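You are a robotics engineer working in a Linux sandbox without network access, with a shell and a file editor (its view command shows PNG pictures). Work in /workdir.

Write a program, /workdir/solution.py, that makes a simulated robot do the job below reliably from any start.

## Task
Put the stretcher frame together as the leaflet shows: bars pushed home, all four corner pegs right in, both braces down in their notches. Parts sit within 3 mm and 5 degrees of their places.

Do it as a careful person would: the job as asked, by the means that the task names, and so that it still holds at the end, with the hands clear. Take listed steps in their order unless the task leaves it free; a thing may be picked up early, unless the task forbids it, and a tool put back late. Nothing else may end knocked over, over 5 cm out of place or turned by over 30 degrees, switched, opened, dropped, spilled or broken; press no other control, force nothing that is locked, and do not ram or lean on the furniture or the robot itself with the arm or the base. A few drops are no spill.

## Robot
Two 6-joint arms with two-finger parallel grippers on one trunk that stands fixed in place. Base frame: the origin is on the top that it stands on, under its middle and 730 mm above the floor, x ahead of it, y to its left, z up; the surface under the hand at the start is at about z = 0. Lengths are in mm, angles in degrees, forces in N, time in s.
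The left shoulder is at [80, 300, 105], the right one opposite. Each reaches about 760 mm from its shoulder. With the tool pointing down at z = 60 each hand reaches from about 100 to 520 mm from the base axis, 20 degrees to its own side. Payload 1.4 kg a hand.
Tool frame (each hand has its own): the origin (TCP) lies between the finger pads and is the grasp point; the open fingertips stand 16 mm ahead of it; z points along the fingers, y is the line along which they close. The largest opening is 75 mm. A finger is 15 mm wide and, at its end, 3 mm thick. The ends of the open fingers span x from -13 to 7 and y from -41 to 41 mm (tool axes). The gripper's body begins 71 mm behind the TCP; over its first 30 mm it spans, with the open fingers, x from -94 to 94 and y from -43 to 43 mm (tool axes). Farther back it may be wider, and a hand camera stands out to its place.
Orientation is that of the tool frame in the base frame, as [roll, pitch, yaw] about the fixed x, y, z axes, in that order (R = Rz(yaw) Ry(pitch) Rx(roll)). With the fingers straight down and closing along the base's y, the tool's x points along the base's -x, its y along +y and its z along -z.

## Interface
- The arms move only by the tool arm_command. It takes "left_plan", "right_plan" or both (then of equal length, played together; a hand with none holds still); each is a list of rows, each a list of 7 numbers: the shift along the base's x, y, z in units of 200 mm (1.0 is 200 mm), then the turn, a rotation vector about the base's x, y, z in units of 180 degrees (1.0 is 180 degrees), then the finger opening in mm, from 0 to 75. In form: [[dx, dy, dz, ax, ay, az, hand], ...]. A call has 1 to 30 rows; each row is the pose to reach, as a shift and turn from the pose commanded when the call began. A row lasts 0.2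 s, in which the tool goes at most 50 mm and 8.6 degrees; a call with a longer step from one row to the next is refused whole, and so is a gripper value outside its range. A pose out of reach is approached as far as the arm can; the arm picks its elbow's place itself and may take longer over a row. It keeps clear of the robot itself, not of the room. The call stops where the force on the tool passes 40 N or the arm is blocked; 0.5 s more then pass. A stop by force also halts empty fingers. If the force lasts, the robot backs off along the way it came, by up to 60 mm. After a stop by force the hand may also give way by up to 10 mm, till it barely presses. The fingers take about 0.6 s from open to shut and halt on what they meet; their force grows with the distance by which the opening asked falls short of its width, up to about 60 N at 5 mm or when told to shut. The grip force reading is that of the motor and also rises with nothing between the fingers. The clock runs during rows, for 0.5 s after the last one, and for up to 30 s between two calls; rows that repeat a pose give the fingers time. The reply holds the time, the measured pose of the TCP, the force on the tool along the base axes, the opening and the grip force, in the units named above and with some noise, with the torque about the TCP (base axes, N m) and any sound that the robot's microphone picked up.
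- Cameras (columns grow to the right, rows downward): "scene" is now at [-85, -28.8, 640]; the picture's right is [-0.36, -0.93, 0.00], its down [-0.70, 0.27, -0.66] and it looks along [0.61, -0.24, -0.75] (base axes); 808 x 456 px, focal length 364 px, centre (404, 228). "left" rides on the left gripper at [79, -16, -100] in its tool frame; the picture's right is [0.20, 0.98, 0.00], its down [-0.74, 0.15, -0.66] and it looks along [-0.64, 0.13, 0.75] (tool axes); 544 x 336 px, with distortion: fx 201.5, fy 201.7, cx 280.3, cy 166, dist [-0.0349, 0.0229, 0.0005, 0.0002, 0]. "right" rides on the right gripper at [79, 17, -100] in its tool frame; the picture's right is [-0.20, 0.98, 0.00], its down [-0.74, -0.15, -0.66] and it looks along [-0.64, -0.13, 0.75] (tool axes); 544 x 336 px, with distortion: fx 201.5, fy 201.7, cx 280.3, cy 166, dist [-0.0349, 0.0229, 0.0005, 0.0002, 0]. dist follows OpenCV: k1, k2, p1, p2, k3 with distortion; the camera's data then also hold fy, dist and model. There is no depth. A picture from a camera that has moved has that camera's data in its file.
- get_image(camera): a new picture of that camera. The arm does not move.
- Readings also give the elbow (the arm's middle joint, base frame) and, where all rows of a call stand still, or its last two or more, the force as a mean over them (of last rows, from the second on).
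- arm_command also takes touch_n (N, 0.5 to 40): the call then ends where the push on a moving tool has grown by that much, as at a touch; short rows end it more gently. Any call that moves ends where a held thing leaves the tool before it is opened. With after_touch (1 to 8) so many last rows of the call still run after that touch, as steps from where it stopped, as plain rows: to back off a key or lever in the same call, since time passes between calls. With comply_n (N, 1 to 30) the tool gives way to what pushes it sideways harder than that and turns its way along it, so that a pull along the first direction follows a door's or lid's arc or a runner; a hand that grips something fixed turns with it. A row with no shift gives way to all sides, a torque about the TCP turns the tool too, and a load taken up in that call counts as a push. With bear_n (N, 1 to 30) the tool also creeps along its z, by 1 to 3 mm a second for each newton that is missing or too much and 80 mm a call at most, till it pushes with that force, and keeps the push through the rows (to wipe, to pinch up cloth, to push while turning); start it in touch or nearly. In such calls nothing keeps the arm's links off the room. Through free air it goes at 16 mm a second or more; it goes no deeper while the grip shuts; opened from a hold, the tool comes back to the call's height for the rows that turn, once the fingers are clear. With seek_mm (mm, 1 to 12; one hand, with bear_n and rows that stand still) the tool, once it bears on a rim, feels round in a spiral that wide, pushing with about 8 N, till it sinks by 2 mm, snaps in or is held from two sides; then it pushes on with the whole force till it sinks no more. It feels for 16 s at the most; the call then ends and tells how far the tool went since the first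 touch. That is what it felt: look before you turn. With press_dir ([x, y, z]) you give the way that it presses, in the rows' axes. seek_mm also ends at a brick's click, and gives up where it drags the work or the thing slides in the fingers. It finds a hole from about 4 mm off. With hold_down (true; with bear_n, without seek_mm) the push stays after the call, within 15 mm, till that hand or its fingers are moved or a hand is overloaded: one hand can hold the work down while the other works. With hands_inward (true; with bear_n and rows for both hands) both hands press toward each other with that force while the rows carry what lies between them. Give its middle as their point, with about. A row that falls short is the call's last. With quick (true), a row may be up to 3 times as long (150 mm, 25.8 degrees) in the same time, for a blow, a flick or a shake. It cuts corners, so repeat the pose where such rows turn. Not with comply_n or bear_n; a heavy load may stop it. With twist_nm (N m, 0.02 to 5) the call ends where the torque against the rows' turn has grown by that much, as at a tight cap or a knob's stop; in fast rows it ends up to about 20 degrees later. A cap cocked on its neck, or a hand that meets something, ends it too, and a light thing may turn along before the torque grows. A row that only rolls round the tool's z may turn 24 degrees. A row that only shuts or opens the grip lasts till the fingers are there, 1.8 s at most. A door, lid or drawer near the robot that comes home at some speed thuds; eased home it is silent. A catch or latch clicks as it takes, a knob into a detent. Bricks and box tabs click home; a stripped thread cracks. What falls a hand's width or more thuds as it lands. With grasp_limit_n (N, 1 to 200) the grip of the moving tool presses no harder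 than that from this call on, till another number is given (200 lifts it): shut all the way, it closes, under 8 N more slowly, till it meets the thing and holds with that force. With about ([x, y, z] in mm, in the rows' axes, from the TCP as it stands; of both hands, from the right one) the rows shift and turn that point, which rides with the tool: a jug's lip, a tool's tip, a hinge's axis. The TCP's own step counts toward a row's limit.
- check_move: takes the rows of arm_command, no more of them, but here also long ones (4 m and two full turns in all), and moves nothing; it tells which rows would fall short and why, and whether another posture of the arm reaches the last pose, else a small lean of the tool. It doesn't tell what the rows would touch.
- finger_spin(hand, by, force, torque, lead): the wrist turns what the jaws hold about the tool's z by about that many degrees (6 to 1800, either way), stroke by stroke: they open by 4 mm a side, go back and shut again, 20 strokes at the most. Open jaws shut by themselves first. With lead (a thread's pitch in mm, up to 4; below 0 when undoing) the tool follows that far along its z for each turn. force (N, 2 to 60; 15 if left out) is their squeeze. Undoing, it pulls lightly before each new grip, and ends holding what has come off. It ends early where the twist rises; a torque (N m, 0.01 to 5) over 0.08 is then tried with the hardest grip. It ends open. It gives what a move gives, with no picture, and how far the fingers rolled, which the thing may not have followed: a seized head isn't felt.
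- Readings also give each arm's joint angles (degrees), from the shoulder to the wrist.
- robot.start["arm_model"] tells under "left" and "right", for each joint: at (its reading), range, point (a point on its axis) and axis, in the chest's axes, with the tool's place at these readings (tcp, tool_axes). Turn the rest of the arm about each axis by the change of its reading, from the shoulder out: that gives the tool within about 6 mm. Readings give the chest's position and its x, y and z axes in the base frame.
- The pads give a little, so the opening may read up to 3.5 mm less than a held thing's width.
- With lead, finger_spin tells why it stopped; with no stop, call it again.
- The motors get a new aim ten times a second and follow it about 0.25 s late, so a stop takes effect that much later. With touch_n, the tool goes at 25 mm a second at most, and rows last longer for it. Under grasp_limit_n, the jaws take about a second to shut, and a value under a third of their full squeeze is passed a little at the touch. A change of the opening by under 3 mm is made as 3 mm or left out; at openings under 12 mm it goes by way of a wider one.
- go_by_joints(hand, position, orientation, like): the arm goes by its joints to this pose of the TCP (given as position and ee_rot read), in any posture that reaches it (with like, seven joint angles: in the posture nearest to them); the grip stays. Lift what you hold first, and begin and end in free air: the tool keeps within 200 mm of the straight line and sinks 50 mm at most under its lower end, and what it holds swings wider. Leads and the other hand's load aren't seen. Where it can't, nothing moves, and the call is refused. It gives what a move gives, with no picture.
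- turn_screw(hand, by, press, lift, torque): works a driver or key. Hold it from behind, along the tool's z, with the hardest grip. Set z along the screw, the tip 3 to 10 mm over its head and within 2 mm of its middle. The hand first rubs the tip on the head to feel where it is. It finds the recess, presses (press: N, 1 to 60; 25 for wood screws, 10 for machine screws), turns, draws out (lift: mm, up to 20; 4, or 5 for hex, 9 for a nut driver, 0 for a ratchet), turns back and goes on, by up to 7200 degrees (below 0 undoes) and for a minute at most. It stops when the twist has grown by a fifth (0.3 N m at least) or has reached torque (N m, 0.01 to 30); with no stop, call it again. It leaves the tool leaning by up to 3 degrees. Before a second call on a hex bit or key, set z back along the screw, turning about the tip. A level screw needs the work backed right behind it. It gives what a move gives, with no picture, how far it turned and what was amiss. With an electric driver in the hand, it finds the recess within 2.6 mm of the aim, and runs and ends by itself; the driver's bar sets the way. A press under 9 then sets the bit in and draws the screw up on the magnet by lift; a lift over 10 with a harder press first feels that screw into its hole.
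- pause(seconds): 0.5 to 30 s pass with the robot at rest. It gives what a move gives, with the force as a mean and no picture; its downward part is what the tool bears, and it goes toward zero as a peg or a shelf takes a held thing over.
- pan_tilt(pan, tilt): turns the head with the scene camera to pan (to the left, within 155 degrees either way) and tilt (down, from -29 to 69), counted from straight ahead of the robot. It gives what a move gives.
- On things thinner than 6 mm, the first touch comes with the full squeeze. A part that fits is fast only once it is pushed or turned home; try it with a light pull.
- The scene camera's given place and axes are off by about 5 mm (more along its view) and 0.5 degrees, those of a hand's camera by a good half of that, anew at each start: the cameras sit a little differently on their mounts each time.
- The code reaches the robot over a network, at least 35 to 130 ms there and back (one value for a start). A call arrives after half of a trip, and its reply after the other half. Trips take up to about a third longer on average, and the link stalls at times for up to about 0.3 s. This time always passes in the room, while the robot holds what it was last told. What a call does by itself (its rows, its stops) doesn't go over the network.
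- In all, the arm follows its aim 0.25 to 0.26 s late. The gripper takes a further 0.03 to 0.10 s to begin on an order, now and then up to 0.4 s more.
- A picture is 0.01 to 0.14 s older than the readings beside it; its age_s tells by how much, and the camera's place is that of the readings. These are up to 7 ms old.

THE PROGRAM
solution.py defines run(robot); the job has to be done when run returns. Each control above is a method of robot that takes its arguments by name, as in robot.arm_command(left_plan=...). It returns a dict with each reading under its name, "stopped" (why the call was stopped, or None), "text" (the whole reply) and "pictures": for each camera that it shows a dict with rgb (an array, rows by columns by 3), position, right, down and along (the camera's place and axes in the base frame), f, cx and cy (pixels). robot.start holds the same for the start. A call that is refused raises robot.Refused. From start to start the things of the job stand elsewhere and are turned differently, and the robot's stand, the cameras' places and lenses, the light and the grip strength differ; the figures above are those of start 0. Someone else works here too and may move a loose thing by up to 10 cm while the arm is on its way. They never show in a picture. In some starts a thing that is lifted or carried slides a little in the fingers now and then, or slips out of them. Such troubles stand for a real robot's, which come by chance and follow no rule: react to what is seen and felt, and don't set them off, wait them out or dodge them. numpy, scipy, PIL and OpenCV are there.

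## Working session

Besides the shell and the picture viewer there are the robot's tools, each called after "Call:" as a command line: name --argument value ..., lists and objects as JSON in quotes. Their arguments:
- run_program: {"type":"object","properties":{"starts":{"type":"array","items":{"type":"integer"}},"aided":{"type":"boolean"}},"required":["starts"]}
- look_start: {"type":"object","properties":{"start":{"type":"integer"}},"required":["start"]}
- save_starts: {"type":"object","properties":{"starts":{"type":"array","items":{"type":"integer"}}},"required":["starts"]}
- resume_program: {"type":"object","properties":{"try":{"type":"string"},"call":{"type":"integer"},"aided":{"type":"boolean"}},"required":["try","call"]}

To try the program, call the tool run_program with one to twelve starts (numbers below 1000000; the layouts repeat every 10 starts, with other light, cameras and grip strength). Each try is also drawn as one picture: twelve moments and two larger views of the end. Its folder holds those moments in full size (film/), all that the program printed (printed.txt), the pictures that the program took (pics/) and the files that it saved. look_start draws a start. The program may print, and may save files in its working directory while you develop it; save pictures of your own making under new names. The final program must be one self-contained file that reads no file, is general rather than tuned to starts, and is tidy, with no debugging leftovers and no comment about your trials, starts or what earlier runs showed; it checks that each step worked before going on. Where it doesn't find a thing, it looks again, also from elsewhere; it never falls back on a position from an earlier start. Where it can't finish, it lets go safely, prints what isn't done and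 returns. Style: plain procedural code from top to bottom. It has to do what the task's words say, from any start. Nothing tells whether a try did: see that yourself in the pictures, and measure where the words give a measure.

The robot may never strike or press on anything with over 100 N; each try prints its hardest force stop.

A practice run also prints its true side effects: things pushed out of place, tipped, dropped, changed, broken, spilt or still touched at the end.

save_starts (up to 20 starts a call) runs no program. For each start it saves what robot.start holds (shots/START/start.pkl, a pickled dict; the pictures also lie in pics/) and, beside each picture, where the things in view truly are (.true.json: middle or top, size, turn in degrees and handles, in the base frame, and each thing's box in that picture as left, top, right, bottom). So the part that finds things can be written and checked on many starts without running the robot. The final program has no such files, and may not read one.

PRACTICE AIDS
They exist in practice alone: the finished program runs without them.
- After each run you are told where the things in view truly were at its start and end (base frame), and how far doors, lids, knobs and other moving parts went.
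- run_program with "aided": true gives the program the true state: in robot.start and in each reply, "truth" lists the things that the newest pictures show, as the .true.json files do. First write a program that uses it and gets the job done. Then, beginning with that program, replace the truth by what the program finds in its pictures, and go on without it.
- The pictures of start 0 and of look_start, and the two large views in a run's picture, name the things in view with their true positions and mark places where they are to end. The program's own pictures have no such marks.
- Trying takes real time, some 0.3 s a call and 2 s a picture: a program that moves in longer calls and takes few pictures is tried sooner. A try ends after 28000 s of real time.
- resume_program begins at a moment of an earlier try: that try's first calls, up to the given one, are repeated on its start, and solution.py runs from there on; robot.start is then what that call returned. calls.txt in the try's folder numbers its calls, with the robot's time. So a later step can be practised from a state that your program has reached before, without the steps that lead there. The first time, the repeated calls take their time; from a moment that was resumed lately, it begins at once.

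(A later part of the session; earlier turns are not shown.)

```bash
cd /workdir && cat src/50_look.py src/60_hand.py
```

```text
# ---------------------------------------------------------------- keeping track of the parts

def spread_about(frame, spread, part):
    """A spread that is given in a frame's axes and about its origin, in the base's axes and about the part's origin."""
    change = np.kron(np.eye(2), frame[:3, :3])
    change[:3, 3:] = np.radians(np.cross(frame[:3, :3].T, part.pose[:3, 3] - frame[:3, 3])).T
    return change @ spread @ change.T


def leaning(part):
    """How unsure the height and lean are of a part that lies on others."""
    return spread_about(part.pose, spread_of(0, 0, 3, 3, 1.5, 0), part) * (part.pose[2, 3] > BOARD_TOP + 1)


def unsettle(parts, mm, degrees):
    for part in parts:
        part.spread = part.spread + lying(mm, degrees)


def lay_flat(part, height=BOARD_TOP):
    part.pose, part.spread = flat_pose(*part.pose[:2, 3], height, yaw_of(part.pose)), lying(1.5, .7)


def expect_parts(work, tool):
    """Sets where each part should be by now, and how unsure that is."""
    arm = work.arm
    for part in work.parts[1:]:
        if part.held:
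            part.pose, part.spread = tool @ arm.in_hand, spread_about(tool, arm.play, part)
        elif part.seat:
            part.pose, part.spread, part.lost = part.seat[0].pose @ part.seat[1], spread_of(1, 1, .1, .3, .3, .01), part.seat[0].lost
        else:
            unsettle([part], .15, .06)


def hand_view(arm, picture, tool):
    view = make_view(picture, tool @ arm.mount)
    hide_gripper(view, arm.mount, arm.opening)
    return view


def room_to_move(part, tool):
    """How a part may have moved unnoticed: in the fingers, up or down in its hole, or over the board."""
    if part.held:
        return spread_about(tool, spread_of(2.5, .3, 2.5, .5, 8, .5) if part.kind == "peg" else spread_of(5, .3, 4, .5, 5, .5), part)
    return spread_of(0, 0, 6, 2, 2, 0) if part.seat else lying(7, 15 if part.kind == "peg" else 3) + leaning(part)


def look(work, *needed):
    """Fits the parts to a new picture of the hand's camera, and so learns where the hand truly is.

    Parts that don't match are first given more room to have moved, and then left out."""
    arm = work.arm
    picture, tool = arm.robot.get_image(camera=arm.hand)["pictures"][arm.hand], true_pose(arm)
    expect_parts(work, tool)
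    parts = [part for part in work.parts if not part.lost]
    before = [(part, part.pose, part.spread) for part in parts]
    doubt, seen, astray = 2 * error_spread(arm) + spread_of(2, 2, 1.5, .6, .6, .6), tool, []
    for attempt in range(4):
        for part, where, spread in before:
            part.pose, part.spread = seen @ arm.in_hand if part.held else where, spread
        for part in astray:
            if attempt == 2:
                part.spread = part.spread + room_to_move(part, seen)
            if attempt == 3:
                part.lost = not part.held and (part in needed or part.seen > 60 and part.share < .45 - .15 * min(part.false_alarms, 2))
        view = hand_view(arm, picture, seen)
        spread = fit(view, [part for part in parts if not part.lost], doubt, seen[:3, 3], ignored=astray if attempt == 3 else ())
        seen = view.camera @ inverse(arm.mount)
        DEBUG(work, view, parts, gap(seen, tool), picture)
        enough = lambda part: .8 if part in astray and attempt == 2 and part.kind == "peg" else .6 - .15 * min(part.false_alarms, 3)
        astray = [part for part in parts[1:] if part.seen > 15 and part.share < enough(part) and (not part.seat or part in needed)]
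        if not astray:
            break
    if sum(part.seen * part.share for part in parts if not part.held and not part.lost) < 40:
        raise Trouble("the hand's camera shows too little of what should be there")
    learn_error(arm, seen, spread)
    if arm.load:
        arm.in_hand = inverse(seen) @ arm.load.pose
    for part in needed:
        if part.lost:
            if part.seat and not part.seat[0].lost:
                part.seat = None
            raise Trouble(f"the {part.kind} isn't where it was")


def post(work, bearing, reach=330, height=135):
    """The tool pointing down, high over the board, at this bearing from the arm's foot."""
    R = turn(Z, bearing)
    return pose(work.arm.points[0] * (1, 1, 0) + R @ (reach, 0, height), R @ DOWN)


def survey(work, attempt):
    """Pictures of the head's camera with the arm to one side and then to the other, so that one shows what the other hides.

    Later attempts turn the head, put the arm elsewhere and use the hand's camera too. Gives them with the parts whose places are known."""
    arm, views = work.arm, []
    if attempt:
        x, y, _ = work.board.pose[:3, 3]
        arm.robot.pan_tilt(pan=float(np.degrees(np.arctan2(y, x + 85)) + 12 * (-1) ** attempt), tilt=50.)
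    for bearing in sorted([(-42, 42), (-42, 0, 42), (-55, -15, 30), (-30, 15, 55)][attempt % 4], reverse=bool(arm.q[0] > 0)):
        glide(arm, post(work, bearing), 30)
        views.append(scene_view(arm.robot, work.arms))
        if arm.learned and not arm.load:
            views.append(hand_view(arm, arm.robot.get_image(camera=arm.hand)["pictures"][arm.hand], true_pose(arm)))
    known = [part for part in work.parts if not part.lost and not part.held]
    for view in views:
        fit(view, [replace(part) for part in known], spread_of(5, 5, 6, .5, .5, .5), view.camera[:3, 3])
    return views, known


def tally(views, known, parts, wide=False):
    """Fits the parts to each of the views; gives for each by how many its matched edge points pass 60 in 100."""
    scores = np.zeros(len(parts))
    for view in views:
        fit(view, [replace(part) for part in known] + parts, spread_of(.5, .5, .5, .05, .05, .05), view.camera[:3, 3], wide)
        scores += [part.seen * (part.share - .6) for part in parts]
        for part in parts:
            part.spread = part.spread + lying(1.5, .5) + leaning(part) / 3
    return scores


def find_parts(work, kinds, attempt):
    """Searches the board for parts of these kinds; gives those that were found."""
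    views, known = survey(work, attempt)
    found = [Part(kind, where, lying(4, 1.5)) for kind, where in search(views, known, kinds)]
    return [replace(part, spread=lying(2.5, .8)) for part, score in zip(found, tally(views, known, found)) if score > 3]


def ways_to_lie(kind, where, known):
    """A part at this place: flat on the board, and, near other parts, also on them or leaning against them."""
    flat = Part(kind, flat_pose(*where[:2, 3], BOARD_TOP, yaw_of(where)), lying(8, 3))
    if kind == "holder" or not any(overlap(flat, other, 25) for other in known[1:]):
        return [flat]
    rest = at_rest(kind, where, known)
    poses = [rest] + [lifted(flat.pose, rest[2, 3] - BOARD_TOP + 4) @ pose(rotation=turn(X, roll)) for roll in (-15, 15)]
    return [flat] + [Part(kind, T, spread_about(T, spread_of(12, 12, 5, 8, 2, 5), flat)) for T in poses]


def find_lost(work):
    """Searches for the parts that weren't where they should be, about their last places and all over the board."""
    lost = lambda: [part for part in work.parts if part.lost and part.kind != "peg"]
    for attempt in range(1, 5):
        if not lost():
            return
        rise(work)
        views, known = survey(work, attempt)
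        sightings = search(views, known, [part.kind for part in lost()])
        for kind, last in [(part.kind, part.pose) for part in lost()]:
            guesses = [guess for where in [last] + [T for k, T in sightings if k == kind] for guess in ways_to_lie(kind, where, known)]
            for guess in guesses:
                tally(views, known, [guess], True)
            scores = [tally(views, known, [guess])[0] for guess in guesses]
            if max(scores) > 10:
                found = guesses[np.argmax(scores)]
                if found.pose[2, 3] < BOARD_TOP + 2.5:
                    lay_flat(found)
                part = min((part for part in lost() if part.kind == kind), key=lambda part: norm(part.pose[:3, 3] - found.pose[:3, 3]))
                part.false_alarms += norm(off_from(found, part.pose)[:3, 3]) < 3
                DEBUG_NOTE("found", NAME(work, part), xyy(part.pose), "->", xyy(found.pose), found.pose[2, 3].round(1), np.array(scores))
                part.pose, part.spread, part.lost = found.pose, lying(2.5, .8) + leaning(found), False
                known.append(part)
    if lost():
        raise Trouble(f"the {lost()[0].kind} is nowhere to be seen")


# ---------------------------------------------------------------- taking, setting down and pushing

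ROUGH, FINE = (1.5, 1.5, 1.2, 1, 1, 1), (.7, .7, .7, .5, .5, .3)
CLEAR = BOARD_TOP + 48  # what is this high passes over everything
GRASP_ROOM, FINGER_ROOM = 11, 8  # how far each finger stands off a part that it is to take, and off one that it has let go
HALF_TURN = pose(rotation=turn(Z, 180))
ELBOW_BENDS = (48, 36, 0)  # the straighter the elbow, the less finely the arm moves


def grasp_pose(along, tilt, tips):
    """The tool on a part, its camera toward the part's -x, leaning by `tilt`, with the fingertips `tips` over the part's underside."""
    R = turn(Y, -tilt) @ DOWN
    tip = FINGER[3:5] @ R.T
    return pose((along - tip[:, 0].mean(), 0, tips - tip[:, 2].min()), R)


def bearing_of(arm, place):
    return np.degrees(np.arctan2(*(place - arm.points[0])[1::-1]))


def reach_to(arm, *poses, bend=0):
    """The least leeway that the joints have in these true poses, with the elbow bent by so much at least."""
    least = np.inf
    for T in poses:
        q = joints_for_true(arm, T)
        least = min(least, leeway(arm, q) if q is None or q[2] > bend else -1)
        if least < 0:
            break
    return least


def can_carry(arm, pick, place, lift, bend):
    """Whether the tool reaches both poses and can cross from one to the other, `lift` higher, in a straight line."""
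    over = lifted(pick, lift), lifted(place, lift)
    if reach_to(arm, pick, place, bend=bend) < 1.5 or reach_to(arm, *over) < 1.5:
        return False
    return straight_path(arm, joints_for_true(arm, over[0]), forward(arm, joints_for_true(arm, over[1]))[0], 60) is not None


def high_over(arm, tool):
    """The tool's pose lifted till it and its load pass over everything, or as far as the arm can."""
    points = place_of(tool, FINGER[3:5])
    if arm.load:
        points = np.vstack([points, place_of(tool @ arm.in_hand, SHAPES[arm.load.kind].edges[:, :3])])
    lifts = np.linspace(max(CLEAR - points[:, 2].min(), 0), 0, 17)
    return lifted(tool, next((mm for mm in lifts if reach_to(arm, lifted(tool, mm)) > 1), 0))


def rise(work):
    here = true_pose(work.arm)
    high = high_over(work.arm, here)
    if high[2, 3] > here[2, 3] + 4:
        glide(work.arm, high, 4 if work.arm.load else 8)


def travel(work, goal, opening=None):
    """Rises, crosses over everything and stops over the goal."""
    rise(work)
    if opening is not None:
        work.arm.grip = float(opening)
    glide(work.arm, high_over(work.arm, goal), 25)


def look_from(work, place):
    """Brings the open hand to where its camera shows this place between the fingers."""
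    arm = work.arm
    for tilt in range(0, 46, 5):
        tool = flat_pose(*place, bearing_of(arm, place)) @ grasp_pose(-25, tilt, 45)
        if reach_to(arm, tool) > 3:
            break
    rise(work)
    arm.grip = 75.
    glide(arm, tool, 25)


def servo(work, aim, needed, slack, point=(0, 0, 0)):
    """Brings the tool to the pose that `aim` gives for the parts as last seen; looks and corrects till it is within the slack."""
    arm = work.arm
    for _ in range(4):
        if norm(gap(aim(), true_pose(arm))[:3]) > 3:
            glide(arm, aim(), 6)
        q = joints_for_true(arm, aim(), arm.q)
        if q is not None:
            trim(arm, q, slack, point)
        look(work, *needed)
        miss = gap(aim() @ pose(point), true_pose(arm) @ pose(point)) / slack
        if max(norm(miss[:3]), norm(miss[3:])) < 1.3:
            return
    if norm(miss[:3] * slack[:3]) > 4:
        raise Trouble("the hand doesn't get to where it should")


def approach(work, aim, needed, opening, over, slack):
    """Brings the hand down to the pose that `aim` gives, with a stop `over` mm above it; the needed parts are watched on the way."""
    travel(work, aim(), opening)
    look(work, *needed)
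    servo(work, lambda: lifted(aim(), over), needed, ROUGH)
    glide(work.arm, lifted(aim(), over / 2), 5)
    look(work, *needed)
    servo(work, aim, needed, slack)


def width_of(part, grasp):
    return np.ptp(place_of(inverse(grasp), SHAPES[part.kind].edges[:, :3])[:, 1])


def pick_up(work, part, grasp):
    arm, width, height = work.arm, width_of(part, grasp), SIZES[part.kind][2]
    needed = [part.seat[0], part] if part.seat else [part]
    approach(work, lambda: part.pose @ grasp, needed, width + 2 * GRASP_ROOM, height + 3, FINE if part.kind == "peg" else ROUGH)
    in_hand = inverse(true_pose(arm)) @ part.pose
    in_hand[1, 3] = inverse(grasp)[1, 3]  # the fingers centre what they shut on
    set_grip(arm, 0)
    if abs(arm.opening + 1.5 - width) > 4:
        grasped = arm.opening
        set_grip(arm, width + 2 * GRASP_ROOM)
        part.lost = True
        raise Trouble(f"the fingers shut to {grasped} mm, not on the {part.kind}")
    arm.load, part.held, part.seat, arm.in_hand = part, True, None, in_hand
    arm.play = spread_of(.3, .5, .3, .5, 1, .1) if part.kind == "peg" else spread_of(.4, .6, .1, .03, .3, .5)
    look(work)


def sink(work, mm):
    """Lowers the hand slowly and straight from where it is."""
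    glide(work.arm, lifted(true_pose(work.arm), -mm), 1.5, False)


def ease(arm, poses):
    """Takes the tool through these true poses, one a row, in touch with the work."""
    path = [arm.q]
    for T in poses:
        path.append(joints_for_true(arm, T, path[-1]))
        if path[-1] is None:
            raise Trouble("the arm is at the end of its reach")
    follow(arm, path[1:], False)


def wriggle(arm, goal, pivot, twist, rows=24):
    """Takes the tool slowly to a true pose, twisting about the upright through a point of it."""
    begin, poses = true_pose(arm), []
    for k in range(1, rows + 1):
        centre, fade = nudged(begin, gap(goal, begin) * min(1, 1.4 * k / rows)), min(1, k / 2, (rows - k) / 3)
        poses.append(nudged(centre, np.r_[0, 0, 0, fade * twist * np.sin(k * np.pi / 6) * Z], place_of(centre, pivot)))
    ease(arm, poses)


def work_in(arm, goal, pivot, twist):
    """Twists what the hand holds down into its seat, in strokes so short that it never presses hard; gives how high it stays."""
    above, stalls = lambda: true_pose(arm)[2, 3] - goal[2, 3], 0
    while stalls < 2 and (before := above()) > .3:
        wriggle(arm, lifted(goal, max(before - 5, -1.5) - 5 * stalls * (before < 7)), pivot, twist)
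        stalls = 0 if before - above() > .8 else stalls + 1
        DEBUG_STROKE(above(), arm.force)
    return above()


def let_go(work):
    """Stops pressing and opens the fingers off what they hold, which is taken to stand where it is."""
    arm, part = work.arm, work.arm.load
    send(arm, [arm.motors], 1)
    part.pose, arm.way = true_pose(arm) @ arm.in_hand, np.zeros(6)
    arm.load, part.held = None, False
    set_grip(arm, round(arm.opening + 1.5) + 2 * FINGER_ROOM)


def overlap(part, other, margin=0):
    """Whether the parts come within the margin of each other, seen from above."""
    length, width, _ = SIZES[other.kind]
    return covers(part, ground_grid(other.pose, length / 2 - 1, width / 2 - 1, 5), margin).any()


def others_than(work, part):
    return [other for other in work.parts[1:] if other is not part and not other.lost]


def fingers_fit(work, part, start, grasp):
    """Whether the open fingers find room for this grasp on the part at `start`."""
    outline = np.linspace(FINGER[1:-1], FINGER[2:], 9).reshape(-1, 3)
    points = place_of(start @ grasp, np.vstack([finger_points(outline, side, width_of(part, grasp) + 2 * GRASP_ROOM + 4) for side in (-1, 1)]))
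    return (floor_under(others_than(work, part), points) < points[:, 2]).all()


def plan_carry(work, part, start, goal, best, lift):
    """A grasp on the part at `start`, the nearer to `best` along it the better, and the way round in which it can then go to the goal; or None."""
    arm = work.arm
    if part.held:
        ways = [way for way in (np.eye(4), HALF_TURN) if reach_to(arm, goal @ way @ inverse(arm.in_hand)) > 0]
        return (None, max(ways, key=lambda way: (goal @ way)[:3, 0] @ start[:3, 0])) if ways else None
    end = min(SIZES[part.kind][0] / 2 - 35, 115) - 15 * (part.kind == "short bar")
    alongs = [s * a for a in np.linspace(26, end, 5) for s in (-1, 1)] + [best]
    options = sorted((abs(along - best) + 1.5 * abs(tilt) + 40 * rank, along, tilt, bend)
                     for along in alongs for tilt in range(-20, 41, 10) for rank, bend in enumerate(ELBOW_BENDS))
    for _, along, tilt, bend in options:
        for flip in (np.eye(4), HALF_TURN):
            grasp = flip @ grasp_pose(along, tilt, 2.5 if "brace" in part.kind else 4)
            for way in (flip, flip @ HALF_TURN) if fingers_fit(work, part, start, grasp) else ():
                if can_carry(arm, start @ grasp, goal @ way @ grasp, lift, bend):
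                    return grasp, way
    return None


def draw_along(work, part, stroke):
    """Draws a part over the board with the fingertips on its middle; they slip, so it follows only part of the way."""
    arm, top = work.arm, floor_under([part], part.pose[None, :3, 3])[0] - part.pose[2, 3]
    touches = [flip @ grasp_pose(0, tilt, top) for tilt in range(0, 41, 10) for flip in (np.eye(4), HALF_TURN)]
    touch = next((T for T in touches if reach_to(arm, lifted(part.pose @ T, 15), part.pose @ T, pose(stroke) @ part.pose @ T) > 2), None)
    if touch is None:
        raise Trouble(f"the {part.kind} is out of reach")
    approach(work, lambda: lifted(part.pose @ touch, 2), [part], SIZES[part.kind][1] - 14, 12, ROUGH)
    sink(work, 9)
    glide(arm, pose(stroke) @ lifted(part.pose @ touch, -7), 2, False)
    part.pose = pose(stroke / 2) @ part.pose
    lay_flat(part)
    unsettle([part], 6, 2)
    rise(work)
    look(work, part)


def way_out(work, part, fits):
    """The shortest shift that takes a part clear of the others to a pose that `fits`, with as much room again beyond it."""
    for shift in sorted(ground_grid(flat_pose(0, 0, 0, yaw_of(part.pose)), 45, 30, 15).reshape(-1, 3), key=norm)[1:]:
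        poses = [pose(share * shift) @ part.pose for share in (1, 2)]
        if not any(overlap(replace(part, pose=T), other) for T in poses for other in others_than(work, part)) and fits(poses[0]):
            return shift
    raise Trouble(f"the hand can't get at the {part.kind}")


def take(work, part, goal, best, lift):
    """Takes the part, unless it is in the hand; gives the way round in which it is to go to the goal."""
    plan_from = lambda start: plan_carry(work, part, start, goal, best, lift)
    for strokes in range(5):
        if plan := plan_from(part.pose):
            if not part.held:
                pick_up(work, part, plan[0])
            return plan[1]
        if not part.held and strokes < 4:
            draw_along(work, part, 2 * way_out(work, part, plan_from))
    raise Trouble(f"the hand can't take the {part.kind} to its place")


def bring(work, aim, needed):
    """Lifts the part in the hand and carries it over the pose that `aim` gives."""
    rise(work)
    look(work)
    travel(work, aim(0))
    look(work, *needed)


def lower(work, goal, needed):
    """Brings the part in the hand down to the pose that `goal` gives, and lets go of it."""
    arm, part = work.arm, work.arm.load
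    aim = lambda mm: lifted(goal(), mm) @ inverse(arm.in_hand)
    bring(work, aim, needed)
    servo(work, lambda: aim(24), needed, ROUGH)
    servo(work, lambda: aim(3), needed, FINE, arm.in_hand[:3, 3])
    sink(work, part.pose[2, 3] - goal()[2, 3] + .5)
    let_go(work)


def push_pose(tilt, tips, face):
    """The tool with the fingers' fronts against the plane x = 0, of a face this high, to push toward -x."""
    tool = grasp_pose(0, tilt, tips)
    front = place_of(tool, np.linspace(FINGER[2], FINGER[1], 60))
    return pose((-front[front[:, 2] <= face, 0].min(), 0, 0)) @ tool


def push(work, part, contact, distance, opening=70, tips=4, room=5):
    """Slides a part by so far with the fingers' fronts; `contact` gives the pose on its face whose -x is the way to go."""
    arm = work.arm
    for tilt in range(0, 41, 5):
        tool = push_pose(tilt, tips, BAR_TOP)
        aim = lambda mm: contact() @ pose((-mm, 0, 0)) @ tool
        if reach_to(arm, lifted(aim(-room), BAR_TOP + 12 - tips), aim(-room), aim(distance)) > 1.5:
            break
    else:
        raise Trouble(f"the hand can't get behind the {part.kind}")
    approach(work, lambda: aim(-room), [part], opening, BAR_TOP + 3 - tips, (.8, .8, 1, .7, .7, .2))
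    end, back, way = aim(distance), aim(distance - room), -contact()[:3, 0]
    glide(arm, end, 2.5, False)
    glide(arm, back, 3, False)
    part.pose = pose(max(distance - 2, 0) * way) @ part.pose
    rise(work)
```

```bash
cd /workdir && sed -n 1,260p src/70_job.py
```

```text
# ---------------------------------------------------------------- the frame as it stands
# The frame's axes are those of the first long bar: x along it, y toward the second one.

PEG_SOCKETS = (-75, -25, 25, 75)
TENON = 36  # how far a bar slides to get home


def home_of(work, part):
    return work.first.pose @ part.home


def off_from(part, goal):
    """The part's pose in the goal's frame; it is the same end for end, so the nearer way round is taken."""
    if part.pose[:3, 0] @ goal[:3, 0] < 0:
        part.pose = part.pose @ HALF_TURN
    return inverse(goal) @ part.pose


def off_home(work, part):
    return off_from(part, home_of(work, part))


def at_home(work, part, slack):
    """Whether the part is in its place to within the slack along each of the frame's axes."""
    off = part.home @ off_home(work, part) - part.home
    return not part.lost and not part.held and (np.abs(off[:3, 3]) < slack).all() and np.abs(off[:3, :3]).max() < np.radians(3)


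def peg_in(work, part, x):
    """The peg that stands in this hole of the part, or None."""
    return next((peg for peg in work.pegs if peg.seat and peg.seat[0] is part and peg.seat[1][0, 3] == x), None)


def pegged(work, bar, side):
    """Whether the corner of this long and this short bar has its peg right in."""
    peg = peg_in(work, bar, side.home[0, 3])
    return peg is not None and peg.seat[1][2, 3] == BAR_TOP


def joined(work, bar):
    return any(bar in corner and pegged(work, *corner) for corner in work.corners) or at_home(work, bar, (12 if bar is work.second else 8, 4, 2.5))


def holes_of(work, bar, side):
    """The places of a corner's hole in the long bar and of that in the short bar's tenon, both at the height of the bars' top."""
    return place_of(bar.pose, (side.home[0, 3], 0, BAR_TOP)), place_of(side.pose, (bar.home[1, 3] - SHORT_HOLE, 0, BAR_TOP))


def joint_gap(work, bar, side):
    """How far the tenon is out of the slot sideways, and how far its shoulder stands off."""
    top, tenon = holes_of(work, bar, side)
    return (tenon - top) @ work.first.pose[:3, :2] * np.sign((side.home[0, 3], SHORT_HOLE - bar.home[1, 3]))


def look_over(work, *needed):
    """Looks at the frame from two places above it."""
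    for x in sorted((-50, 50), key=lambda x: norm(place_of(work.first.pose, (x, 0, 0)) - work.arm.read[:3, 3])):
        rise(work)
        work.arm.grip = 12.
        glide(work.arm, work.first.pose @ flat_pose(x, 45, 105, 90) @ pose(rotation=DOWN), 25)
        look(work, work.first, *needed)
    DEBUG_FRAME(work)


def look_along(work, *needed):
    """Looks along the line of the short bars' notches, between the open fingers."""
    arm = work.arm
    rise(work)
    arm.grip = 75.
    posts = [work.first.pose @ flat_pose(0, SHORT_HOLE, 95, yaw) @ pose((-80, -arm.mount[1, 3], 0), DOWN) for yaw in (0, 180)]
    glide(arm, max(posts, key=lambda post: reach_to(arm, post)), 25)
    look(work, *needed)
    DEBUG_FRAME(work)


# ---------------------------------------------------------------- the bars

def hangs_on(work, part, other):
    """Whether a bar is joined, at least part of the way, to one that comes before it."""
    pair = (other, part) in work.corners[:2] or (part, other) in work.corners[2:]
    return pair and not any(bar.held or bar.lost or bar.pose[2, 3] > BOARD_TOP + 3 for bar in (part, other)) and overlap(part, other)


def carry(work, part, goal, needed, best=-26):
    """Takes a bar or brace to the pose on the board that `goal` gives; joints are drawn apart before it is lifted."""
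    for other in work.bars:
        if hangs_on(work, other, part):
            put_aside(work, other)
    tenons_in = any(hangs_on(work, part, other) for other in work.bars)
    way = take(work, part, goal(), best, 30)
    if tenons_in:
        glide(work.arm, pose((TENON + 4) * work.first.pose[:3, 1]) @ true_pose(work.arm), 3, False)
    lower(work, lambda: goal() @ way, needed)
    lay_flat(part)
    rise(work)
    look(work, *needed, part)


def put_aside(work, part):
    """Lays a bar or brace across the board beside the frame, where there is room."""
    spots = [work.board.pose @ flat_pose(s * x, 0, BOARD_TOP, 90) for x in range(220, 411, 10) for s in (-1, 1)]
    others = others_than(work, part)
    for margin in (30, 20, 8):
        for spot in sorted(spots, key=lambda spot: norm(spot[:3, 3] - part.pose[:3, 3])):
            if not any(overlap(replace(part, pose=spot), other, margin) for other in others) and plan_carry(work, part, part.pose, spot, -26, 30):
                return carry(work, part, lambda: spot, [])
    raise Trouble(f"there is no room to put the {part.kind} aside")


def make_room(work, part, *places):
    """Puts aside what lies loose where the part has to go."""
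    for other in work.bars + work.braces:
        if other is not part and not joined(work, other) and any(overlap(replace(part, pose=place), other, 20) for place in places):
            if part.held:
                put_aside(work, part)
            put_aside(work, other)


def first_bar_spot(work):
    """Along the board's near edge, near enough for the arm to reach the second long bar's place."""
    foot = place_of(inverse(work.board.pose), work.arm.points[0])
    return work.board.pose @ flat_pose(0, np.clip(foot[1] - 215, 125, 154), BOARD_TOP, 180)


def first_bar_laid(work):
    off = off_from(work.first, first_bar_spot(work))
    in_place = abs(off[0, 3]) < 25 and abs(off[1, 3]) < 12 and abs(off[2, 3]) < 2 and abs(yaw_of(off)) < 5
    return not work.first.held and (in_place or any(hangs_on(work, side, work.first) for side in work.sides))


def lay_first_bar(work):
    make_room(work, work.first, first_bar_spot(work))
    carry(work, work.first, lambda: first_bar_spot(work), [])


def push_side(work, bar, along, way, distance, opening):
    """Pushes a short bar toward the frame's middle (way 1) or away from it (-1)."""
    side = -way * np.sign(bar.home[0, 3])
    square = lambda: pose(place_of(bar.pose, (along, side * BAR_HALF, 0)), home_of(work, bar)[:3, :3] @ turn(Z, side * 90))
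    push(work, bar, square, distance, opening)
    unsettle(work.bars + work.braces, 1.5, .7)


def fit_short_bar(work, bar):
    """Lays the bar before its slot and slides it home by its notch; its far end is left a little wide, to meet the second long bar."""
    side = -np.sign(bar.home[0, 3])
    before_slot = lambda: home_of(work, bar) @ flat_pose(TENON + 6, side * 1.8, 0, side * .3)
    make_room(work, bar, home_of(work, bar), before_slot())
    for _ in range(6):
        off = off_home(work, bar)
        near, far = side * place_of(off, [(-SHORT_HOLE, 0, 0), (SHORT_HOLE, 0, 0)])[:, 1]
        lined_up = -.8 < near < 6 and abs(far - near) < 6 and -2 < off[0, 3] < TENON + 20 and abs(off[2, 3]) < 2
        if bar.held or not lined_up:
            carry(work, bar, before_slot, [work.first], -68)
            continue
        if off[0, 3] > 1.5:
            square = lambda: pose(place_of(bar.pose, (-NOTCH_HALF, 0, 0)), home_of(work, bar)[:3, :3] @ turn(Z, side * .3))
            push(work, bar, square, off[0, 3] + 2, 20, NOTCH_FLOOR + 3, 2.8)
            unsettle([work.first, bar], 1.5, .6)
        elif far < .5:
            push_side(work, bar, 55, -1, 3 - far, 20)
        elif near + far > 5:
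            push_side(work, bar, -30 if near > far else 30, 1, (near + far) / 2 - 1, 40)
        else:
            return
        look_over(work, bar)
    raise Trouble("a short bar doesn't go home in the first long bar")


def push_second_bar(work, distance):
    bar = work.second
    square = lambda: pose(place_of(bar.pose, (0, BAR_HALF, 0)), work.first.pose[:3, :3] @ turn(Z, 90))
    push(work, bar, square, distance)
    unsettle(work.bars + work.braces, 1.5, .5)


def fit_second_bar(work):
    """Lays the bar before both tenons and slides it onto them."""
    bar = work.second
    middle = lambda: np.mean([place_of(inverse(work.first.pose) @ side.pose, (SHORT_HOLE, 0, 0))[0] for side in work.sides])
    before_tenons = lambda: home_of(work, bar) @ pose((middle(), TENON + 5, 0))
    make_room(work, bar, home_of(work, bar), before_tenons())
    for _ in range(7):
        off, wide = off_home(work, bar), [joint_gap(work, bar, side)[0] for side in work.sides]
        lined_up = abs(off[0, 3] - middle()) < 4 and abs(yaw_of(off)) < 3 and -3 < off[1, 3] < TENON + 20 and abs(off[2, 3]) < 2
        DEBUG_NOTE("second", xyy(off), "wide", np.array(wide))
        if bar.held or not lined_up:
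            carry(work, bar, before_tenons, work.sides)
            continue
        if off[1, 3] < 2:
            return
        if min(wide) < -1.2 and off[1, 3] > TENON - 6:
            push_side(work, work.sides[np.argmin(wide)], 55, -1, 2 - min(wide), 20)
        else:
            push_second_bar(work, off[1, 3] + 4)
        look_over(work, bar)
    raise Trouble("the second long bar doesn't go home")


def true_up(work, most_skew=1.2):
    """Pushes the bars together where a joint gapes, and the frame square."""
    look_over(work)
    for _ in range(5):
        wide, drawn = np.reshape([joint_gap(work, *corner) for corner in work.corners], (2, 2, 2)).T
        skew = off_home(work, work.second)[0, 3]
        DEBUG_NOTE("gaps", wide.ravel(), drawn.ravel(), round(skew, 1))
        if wide.max() > 1.2:
            near, far = wide[wide.max(1).argmax()]
            push_side(work, work.sides[wide.max(1).argmax()], np.clip(20 * (far - near), -30, 30), 1, max(near, far) + 2.5, 60)
        elif abs(skew) > most_skew:
            push_side(work, work.sides[int(skew > 0)], 58, 1, .8 * abs(skew) + 3, 20)
        elif drawn.max() > 1.2 or drawn.sum(1).max() > 1.5:
            push_second_bar(work, drawn.sum(1).max() + 4)
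        else:
            return
        look_over(work)


# ---------------------------------------------------------------- the pegs

ON_ITS_SIDE = pose((-HEAD_TOP / 2, 0, HEAD_RADIUS), turn(Y, 90))  # a peg that lies with its head on the origin and its tip toward -x
SLANT = inverse(ON_ITS_SIDE) @ grasp_pose(.5, -42, 1.5)  # the grasp on a lying peg from which the hand can stand it up


def upright(arm, place):
    """The tool's pose that holds the peg in it upright at this place, the hand facing away from the arm's foot."""
    tool = inverse(arm.in_hand)
    return flat_pose(*place, bearing_of(arm, place) - np.degrees(np.arctan2(-tool[0, 1], tool[1, 1]))) @ tool


def take_peg(work, peg, hole):
    arm = work.arm
    for bend in ELBOW_BENDS:
        for tilt in range(15, 47, 3):
            at = lambda place: flat_pose(*place, bearing_of(arm, place)) @ grasp_pose(2, tilt, 2)
            if can_carry(arm, at(peg.pose[:3, 3]), at(hole), 36, bend):
                DEBUG_NOTE("peg tilt", tilt, bend)
                return pick_up(work, peg, inverse(peg.pose) @ at(peg.pose[:3, 3]))
    raise Trouble("a peg is out of reach")


def peg_beds(work):
    """Two poses for a lying peg inside the frame, in which the hand has room to take it at a slant."""
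    return [work.first.pose @ flat_pose(0, SHORT_HOLE, 0, yaw) @ pose((-40, 0, 0)) @ ON_ITS_SIDE for yaw in (0, 180)]


def take_lying_peg(work, peg):
    """Takes it from above, across its head or end to end."""
    for tilt in range(0, 41, 10):
        for middle, yaw in ((0, 0), (0, 180), (PEG_TIP[2] / 2, 90), (PEG_TIP[2] / 2, -90)):
            grasp = inverse(ON_ITS_SIDE) @ flat_pose(middle, 0, 0, yaw) @ grasp_pose(0, tilt, 1.5)
            reached = reach_to(work.arm, peg.pose @ grasp, lifted(peg.pose @ grasp, 25)) > 3
            if reached and fingers_fit(work, peg, peg.pose, grasp) and max(reach_to(work.arm, bed @ grasp) for bed in peg_beds(work)) > 3:
                return pick_up(work, peg, grasp)
    raise Trouble("the hand can't get at a peg that has fallen")


def regrasp_peg(work, peg):
```

```bash
cd /workdir && sed -n 261,520p src/70_job.py; cat src/80_run.py
```

```text
    """Lays down the peg that lies across the fingers, and takes it again at a slant."""
    bed = max(peg_beds(work), key=lambda bed: reach_to(work.arm, bed @ inverse(work.arm.in_hand), bed @ SLANT))
    lower(work, lambda: bed, [])
    peg.spread = lying(3, 8)
    rise(work)
    look(work, peg)
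    pick_up(work, peg, SLANT)


def seat_peg(peg, part, x, proud):
    peg.seat = (part, pose((x, 0, SIZES[part.kind][2] + proud * (proud > 1.5))))


def proudness(arm, peg, part, x):
    """How far the peg's head stands off the part, by where the line of sight through it passes the hole's axis."""
    eye, head = place_of(inverse(part.pose), [(true_pose(arm) @ arm.mount)[:3, 3], place_of(peg.pose, HEAD_TOP / 2 * Z)])
    ray = head - eye
    return eye[2] + ray[2] * ((x, 0) - eye[:2]) @ ray[:2] / norm(ray[:2]) ** 2 - SIZES[part.kind][2] - HEAD_TOP / 2


def spot_peg(work, peg, part, x, guesses):
    """Tells whether the peg shows in this hole of the part, about as proud as one of the guesses."""
    for proud in guesses:
        seat_peg(peg, part, x, proud)
        with suppress(Trouble):
            look(work, peg)
            DEBUG_NOTE("proud", round(proudness(work.arm, peg, part, x), 1), peg.seen)
            seat_peg(peg, part, x, proudness(work.arm, peg, part, x))
            return True
    peg.seat, peg.lost = None, True
    return False


def stand_peg(work, part, x, aside=lambda: 0):
    """Twists the peg in the hand into a hole of the part; `aside` gives how far the hole's depth lies off its mouth."""
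    arm, peg, top = work.arm, work.arm.load, SIZES[part.kind][2]
    if arm.in_hand[:3, 2] @ inverse(SLANT)[:3, 2] < .7:
        regrasp_peg(work, peg)
    mouth = lambda: place_of(part.pose, (x, 0, top))
    outward = turn(Z, bearing_of(arm, mouth()))[:, 0]
    aim = lambda mm, beyond=0: upright(arm, mouth() + mm * Z + beyond * outward - PEG_TIP)
    tip = lambda: place_of(true_pose(arm) @ arm.in_hand, PEG_TIP) - mouth()
    entered = lambda: norm(tip()[:2]) < 9 and tip()[2] < -4.5
    if norm(tip()[:2]) > 9:
        bring(work, aim, [part])
    for beyond in (0, 0, 3.5, -3.5, 7, -7):  # the camera judges distance least well
        if not entered():
            glide(arm, aim(5, beyond), 4)
            look(work, part)
            servo(work, lambda: aim(2.5, beyond), [part], (.6, .6, 1.2, 2, 2, 3), place_of(arm.in_hand, PEG_TIP))
            DEBUG_NOTE("hover", tip())
            sink(work, tip()[2] + 4.5)
            DEBUG_STROKE(tip()[2] + 19.3, arm.force)
        proud = work_in(arm, upright(arm, mouth() + aside() / 2), place_of(arm.in_hand, PEG_TIP), 9)
        DEBUG_NOTE("peg")
        if proud > 8:
            look(work, part)
        if entered():
            break
    else:
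        raise Trouble("a peg doesn't find its hole")
    let_go(work)
    seat_peg(peg, part, x, proud)
    unsettle(work.bars, 1, .4)
    rise(work)
    if not spot_peg(work, peg, part, x, (proud, 0, 10)):
        raise Trouble("a peg doesn't stand in its hole")


def find_standing_pegs(work):
    """Looks for the lost pegs in the holes that should be free."""
    holes = [(bar, side.home[0, 3]) for bar, side in work.corners] + [(work.holder, x) for x in PEG_SOCKETS]
    mouth = lambda hole: place_of(hole[0].pose, (hole[1], 0, SIZES[hole[0].kind][2]))
    for peg in work.pegs:
        for hole in sorted(holes, key=lambda hole: norm(mouth(hole) - peg.pose[:3, 3])):
            if peg.lost and not peg_in(work, *hole):
                look_from(work, mouth(hole))
                spot_peg(work, peg, *hole, (0, 10))


def find_loose_peg(work, peg):
    """Searches the board for a peg that has fallen, and looks closely how it lies or stands."""
    arm = work.arm
    for attempt in range(1, 4):
        views, known = survey(work, attempt)
        for _, head in sorted(dark_spots(views, known), key=lambda spot: -spot[0]):
            floor = floor_under(known, head[None])[0]
            look_from(work, head)
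            look(work)
            view = hand_view(arm, arm.robot.get_image(camera=arm.hand)["pictures"][arm.hand], true_pose(arm))
            poses = [flat_pose(*head[:2], floor, yaw) @ ON_ITS_SIDE for yaw in range(0, 360, 20)] if head[2] < floor + 15 else [pose(head - HEAD_TOP / 2 * Z)]
            guesses = [Part("peg", T, lying(4, 12)) for T in poses]
            scores = [tally([view], known, [guess], True)[0] for guess in guesses]
            DEBUG_NOTE("found spot", head, np.array(scores))
            if max(scores) > 5:
                peg.pose, peg.spread, peg.lost = guesses[np.argmax(scores)].pose, lying(2, 5), False
                return


def fit_peg(work, bar, side):
    loose = [peg for peg in work.pegs if not peg.seat and not peg.lost]
    if not loose:
        true_up(work, 3)
    spare = sorted((peg for peg in work.pegs if peg.seat and peg.seat[0] is work.holder), key=lambda peg: norm(peg.pose[:2, 3] - work.arm.points[0, :2]))
    peg = next(filter(None, [work.arm.load, peg_in(work, bar, side.home[0, 3]), *loose, *spare]), None)
    if peg is None:
        raise Trouble("a peg is nowhere to be seen")
    if not peg.held and peg.pose[2, 2] < .8:
        take_lying_peg(work, peg)
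    elif not peg.held:
        take_peg(work, peg, holes_of(work, bar, side)[0])
    stand_peg(work, bar, side.home[0, 3], lambda: np.diff(holes_of(work, bar, side), axis=0)[0])


# ---------------------------------------------------------------- the braces
# A brace goes in rolled, so that its low edge finds the notches and then pushes them into line with it.
# The short one's strokes are lists of: mm along, mm toward the low side, height of the low edge, roll, and the rows that the step lasts.

HOVER = (0, -4, 13, 9, 0)
ENTER = [HOVER, (0, -4, 4, 9, 7), (-3, -1, 3.5, 9, 4), (3, 2, 3, 9, 5), (-3, 5, 2.5, 9, 5), (3, 6, 1.5, 8, 5), (0, 4, 1, 7, 4)]
SEAT = [(0, 2, 1, 4, 0), (1.5, 1.5, -2, 1, 5), (-1.5, 0, -3.5, 0, 5), (0, 0, -3.5, 0, 3)]
LAP_LEAD = 7  # the long brace enters this far off its place lengthwise, so that its full depth pushes the short brace's lap into line


def brace_goal(work, brace):
    """Where a brace has to go: on the line between its two notches, with its lap where the other brace crosses."""
    short = brace.kind == "short brace"
    a, b = (bar.pose[:3, 3] for bar in ((work.first, work.second) if short else work.sides))
    line = flat_pose(*(a + b)[:2] / 2, BOARD_TOP + BRACE_SEAT, np.degrees(np.arctan2(b[1] - a[1], b[0] - a[0])))
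    crossing = place_of(inverse(line), [part.pose[:3, 3] for part in (work.sides if short else work.braces[:1])]).mean(0)
    return line @ pose((crossing[0], 0, 0))


def brace_miss(work, brace):
    """How far each end of a brace is off its place: along, across and up."""
    ends = np.outer((-1, 1), (SIZES[brace.kind][0] / 2 - 18, 0, 0))
    return place_of(off_from(replace(brace), brace_goal(work, brace)), ends) - ends


def brace_down(work, brace):
    return not brace.held and not brace.lost and (np.abs(brace_miss(work, brace)) < (3.5, 2.2, 2.5)).all()


def check_brace(work, brace, height):
    """Looks how a brace lies that was left about so high over its seat."""
    unsettle(work.bars + work.braces, 2, .6)
    lay_flat(brace, BOARD_TOP + BRACE_SEAT + height)
    brace.spread = spread_about(brace.pose, spread_of(1.5, 1.5, 3, 1, 1.2, .4), brace)
    look_over(work, brace)
    DEBUG_NOTE("front", brace_miss(work, brace).ravel(), 'lap', brace_miss(work, work.braces[0])[0, 0].round(2))
    if brace_miss(work, brace)[:, 2].max() < 4:
        look_along(work, brace)
        DEBUG_NOTE("side", brace_miss(work, brace).ravel(), 'lap', brace_miss(work, work.braces[0])[0, 0].round(2))
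    if brace_down(work, brace):
        lay_flat(brace, BOARD_TOP + BRACE_SEAT)


def drag_frame(work, shift):
    for part in work.bars + [brace for brace in work.braces if brace_down(work, brace)]:
        part.pose = pose(shift * (1, 1, 0)) @ part.pose


def rolled(goal, side, along, across, height, roll, *_):
    """A brace's pose that is so far off its goal, and rolled about its lower edge on this side."""
    edge = pose((0, side * BRACE_HALF, 0))
    return goal @ pose((along, side * across, height)) @ edge @ pose(rotation=turn(X, -side * roll)) @ inverse(edge)


def sink_short_brace(work, brace, way, side):
    """One try at bringing the brace in the hand down into its notches."""
    arm = work.arm
    hover = lambda mm: lifted(rolled(brace_goal(work, brace) @ way, side, *HOVER), mm) @ inverse(arm.in_hand)
    bring(work, hover, [])
    glide(arm, hover(3), 4)
    look(work)
    servo(work, lambda: hover(0), [], (1.3, 1.3, 1.5, 1, .6, .45), arm.in_hand[:3, 3])
    goal = brace_goal(work, brace) @ way
    for steps in (ENTER, SEAT):
        rows = np.vstack([np.linspace(a, b, b[-1] + 1)[1:] for a, b in zip(steps, steps[1:])])
        ease(arm, [rolled(goal, side, *row) @ inverse(arm.in_hand) for row in rows])
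    drag_frame(work, (true_pose(arm) @ arm.in_hand - goal)[:3, 3])
    unsettle(work.bars, 2.5, .7)
    look(work)
    DEBUG_NOTE(brace.kind, brace_miss(work, brace).ravel(), 'frame moved', xyy(inverse(goal) @ brace_goal(work, brace) @ way))
    return brace_miss(work, brace)[:, 2].mean() < 3


def fit_short_brace(work, brace):
    arm = work.arm
    if not brace.held:
        true_up(work, 1.8)
        if overlap(work.braces[1], replace(brace, pose=home_of(work, brace))):
            put_aside(work, work.braces[1])
    way = take(work, brace, brace_goal(work, brace), -45, 40)
    hover = lambda side: rolled(brace_goal(work, brace) @ way, side, *HOVER) @ inverse(arm.in_hand)
    for side in 2 * sorted((-1, 1), key=lambda side: reach_to(arm, hover(side), bend=40) < 2):
        if reach_to(arm, hover(side)) > 1 and sink_short_brace(work, brace, way, side):
            let_go(work)
            return check_brace(work, brace, 0)
    put_aside(work, brace)
    raise Trouble("the short brace doesn't go down")


def tip_in(work, brace, favoured):
    """Lays the long brace on the frame just beside its notches, so that one edge tips into them, and sweeps the rest in with one finger.

    It is laid to the side to which the short brace's lap is off, or else to the favoured one."""
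    arm = work.arm
    way = take(work, brace, brace_goal(work, brace), -32, 40)
    lap = (inverse(brace_goal(work, brace)) @ work.braces[0].pose)[1, 3]
    aside = np.sign(lap + .3 * favoured) * (4.5 + .6 * abs(lap))
    lead = LAP_LEAD * np.sign((way @ inverse(arm.in_hand))[0, 3])
    DEBUG_NOTE("lap", round(lap, 2), "aside", round(aside, 1), "hand", round(inverse(arm.in_hand)[0, 3]))
    lower(work, lambda: brace_goal(work, brace) @ pose((lead, aside, BAR_TOP - BRACE_SEAT)) @ way, [])
    here, across = true_pose(arm), -np.sign(aside) * brace_goal(work, brace)[:3, 1]
    glide(arm, pose((FINGER_ROOM + abs(aside) + 5.5) * across - 3 * Z) @ here, 2.5, False)
    swept = (true_pose(arm) - here)[:3, 3] @ across - FINGER_ROOM
    glide(arm, pose(FINGER_ROOM * across - 3 * Z) @ here, 3, False)
    brace.pose = pose(swept * across) @ brace.pose
    drag_frame(work, max(swept - abs(aside), 0) * across)
    check_brace(work, brace, LAP_FLOOR)


def slide_onto_lap(work, brace):
    """Pushes the long brace's jutting end in, till its lap drops over the short brace."""
    along = off_from(brace, brace_goal(work, brace))[0, 3]
    end = lambda: flat_pose(*place_of(brace.pose, (np.sign(along) * SIZES[brace.kind][0] / 2, 0, 0))[:2], BOARD_TOP,
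                            yaw_of(brace_goal(work, brace)) + 180 * (along < 0))
    push(work, brace, end, abs(along) + 3.5, 8, NOTCH_FLOOR + 4)
    check_brace(work, brace, 2)


def fit_long_brace(work, brace):
    if not brace.held:
        true_up(work, 1.8)
    for attempt in range(7):
        along, across, up = brace_miss(work, brace).T
        if brace_down(work, brace):
            return
        if not brace.held and 2.5 < abs(along[0]) < 16 and np.abs(across).max() < 2.5 and up.mean() < 6.5:
            slide_onto_lap(work, brace)
        else:
            tip_in(work, brace, attempt and (-1) ** attempt * attempt)


# ---------------------------------------------------------------- the job

def sight_board(robot, arms):
    for pan in (None, -30., 0., -60., 30., 60.):
        if pan is not None:
            robot.pan_tilt(pan=pan, tilt=48.)
        board = find_board(scene_view(robot, arms))
        if board:
            board.spread = lying(0, 0)
            return board
    raise Trouble("the work board is nowhere to be seen")


def start_work(robot):
    """Finds the board and the parts, and gives each part its place in the frame."""
    arms = [new_arm(robot, hand) for hand in ("left", "right")]
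    board = sight_board(robot, arms)
    arm = min(arms, key=lambda a: norm(a.points[0] - board.pose[:3, 3]))
    arm.mount = fit_mount(robot.start["pictures"][arm.hand], arm.mount, arm.opening)
    work = SimpleNamespace(arm=arm, arms=arms, board=board, parts=[board])
    take_up_aim(arm)
    missing = ["long bar", "long bar", "short bar", "short bar", "long brace", "short brace", "holder"]
    for attempt in range(6):
        for part in find_parts(work, missing, attempt):
            work.parts.append(part)
            missing.remove(part.kind)
        if not missing:
            break
    else:
        raise Trouble(f"the {missing[0]} is nowhere to be seen")
    of_kind = lambda kind: [part for part in work.parts if part.kind == kind]
    work.first, work.second = sorted(of_kind("long bar"), key=lambda bar: norm(bar.pose[:3, 3] - first_bar_spot(work)[:3, 3]))
    work.sides = sorted(of_kind("short bar"), key=lambda bar: -place_of(inverse(board.pose), bar.pose[:3, 3])[0])
    work.bars, work.braces, work.holder = [work.first, *work.sides, work.second], of_kind("short brace") + of_kind("long brace"), of_kind("holder")[0]
    work.corners = [(bar, side) for bar in (work.first, work.second) for side in work.sides]
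    homes = [(0, 0, 0, 0), (-LONG_HOLE, SHORT_HOLE, 0, 90), (LONG_HOLE, SHORT_HOLE, 0, 90), (0, 2 * SHORT_HOLE, 0, 0),
             (0, SHORT_HOLE, BRACE_SEAT, 90), (0, SHORT_HOLE, BRACE_SEAT, 0)]
    for part, home in zip(work.bars + work.braces, homes):
        part.home = flat_pose(*home)
    sockets = [pose((x, 0, HOLDER_TOP)) for x in PEG_SOCKETS]
    work.pegs = [Part("peg", work.holder.pose @ socket, lying(1, 0), seat=(work.holder, socket)) for socket in sockets]
    work.parts += work.pegs
    return work


def get_bearings(work):
    """Sweeps the hand's camera over the board, to learn how far the arm's readings are off."""
    for bearing, reach in ((42, 330), (15, 270), (-15, 270), (-42, 330))[::1 if work.arm.q[0] > 0 else -1]:
        glide(work.arm, post(work, bearing, reach), 30)
        look(work)


def steps_left(work):
    """The leaflet's steps that aren't done, in their order: what is amiss, the parts that the hand may hold for it, and the step."""
    steps = [] if first_bar_laid(work) else [("the first long bar isn't laid out", [work.first], lay_first_bar)]
    steps += [("a short bar isn't home", [bar], fit_short_bar, bar) for bar in work.sides if not joined(work, bar)]
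    if not joined(work, work.second):
        steps.append(("the second long bar isn't home", [work.second], fit_second_bar))
    steps += [("a corner peg isn't in", work.pegs, fit_peg, *corner) for corner in work.corners if not pegged(work, *corner)]
    steps += [(f"the {brace.kind} isn't down", [brace], step, brace)
              for brace, step in zip(work.braces, (fit_short_brace, fit_long_brace)) if not brace_down(work, brace)]
    if not steps and not (at_home(work, work.second, 1.8) and all(at_home(work, part, 2.5) for part in work.sides + work.braces)):
        steps.append(("the frame isn't square", [], true_up))
    return steps


def empty_hand(work):
    if work.arm.load in work.pegs:
        stand_peg(work, work.holder, next(x for x in PEG_SOCKETS if not peg_in(work, work.holder, x)))
    elif work.arm.load:
        put_aside(work, work.arm.load)


def recover(work):
    """After a mishap: backs off and looks for what has gone astray."""
    rise(work)
    take_up_aim(work.arm)
    find_lost(work)
    if not work.arm.load:
        get_bearings(work)
        find_standing_pegs(work)
        for peg in work.pegs:
            if peg.lost:
                find_loose_peg(work, peg)


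def assemble(work, mishaps):
    shaken = False
    for _ in range(40):
        try:
            if shaken:
                recover(work)
            elif not work.arm.learned:
                get_bearings(work)
            shaken = False
            find_lost(work)
            if not (steps := steps_left(work)):
                return
            DEBUG_STEP(work, steps[0][0])
            amiss, may_hold, step, *parts = steps[0]
            if work.arm.load not in may_hold:
                empty_hand(work)
            step(work, *parts)
            if steps[0] in steps_left(work):
                raise Trouble(amiss)
        except (Trouble, work.arm.robot.Refused) as trouble:
            print("Trouble:", trouble)
            shaken, mishaps = True, mishaps - 1
            if mishaps < 0:
                return


def stand_back(work):
    """Leaves the hand empty and high above the board's side."""
    arm = work.arm
    for last_resort in (False, True):
        try:
            if not last_resort:
                empty_hand(work)
            elif arm.load:
                sink(work, place_of(true_pose(arm) @ arm.in_hand, SHAPES[arm.load.kind].edges[:, :3])[:, 2].min() - BOARD_TOP - BAR_TOP)
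                let_go(work)
            rise(work)
            glide(arm, post(work, -42), 25)
            return
        except (Trouble, arm.robot.Refused) as trouble:
            print("Trouble:", trouble)


def run(robot):
    try:
        work = start_work(robot)
    except (Trouble, robot.Refused) as trouble:
        print(f"Nothing is done: {trouble}.")
        return
    assemble(work, mishaps=12)
    stand_back(work)
    left = [amiss for amiss, *_ in steps_left(work)]
    print(f"Not done: {'; '.join(left)}." if left else "The frame is together.")
```

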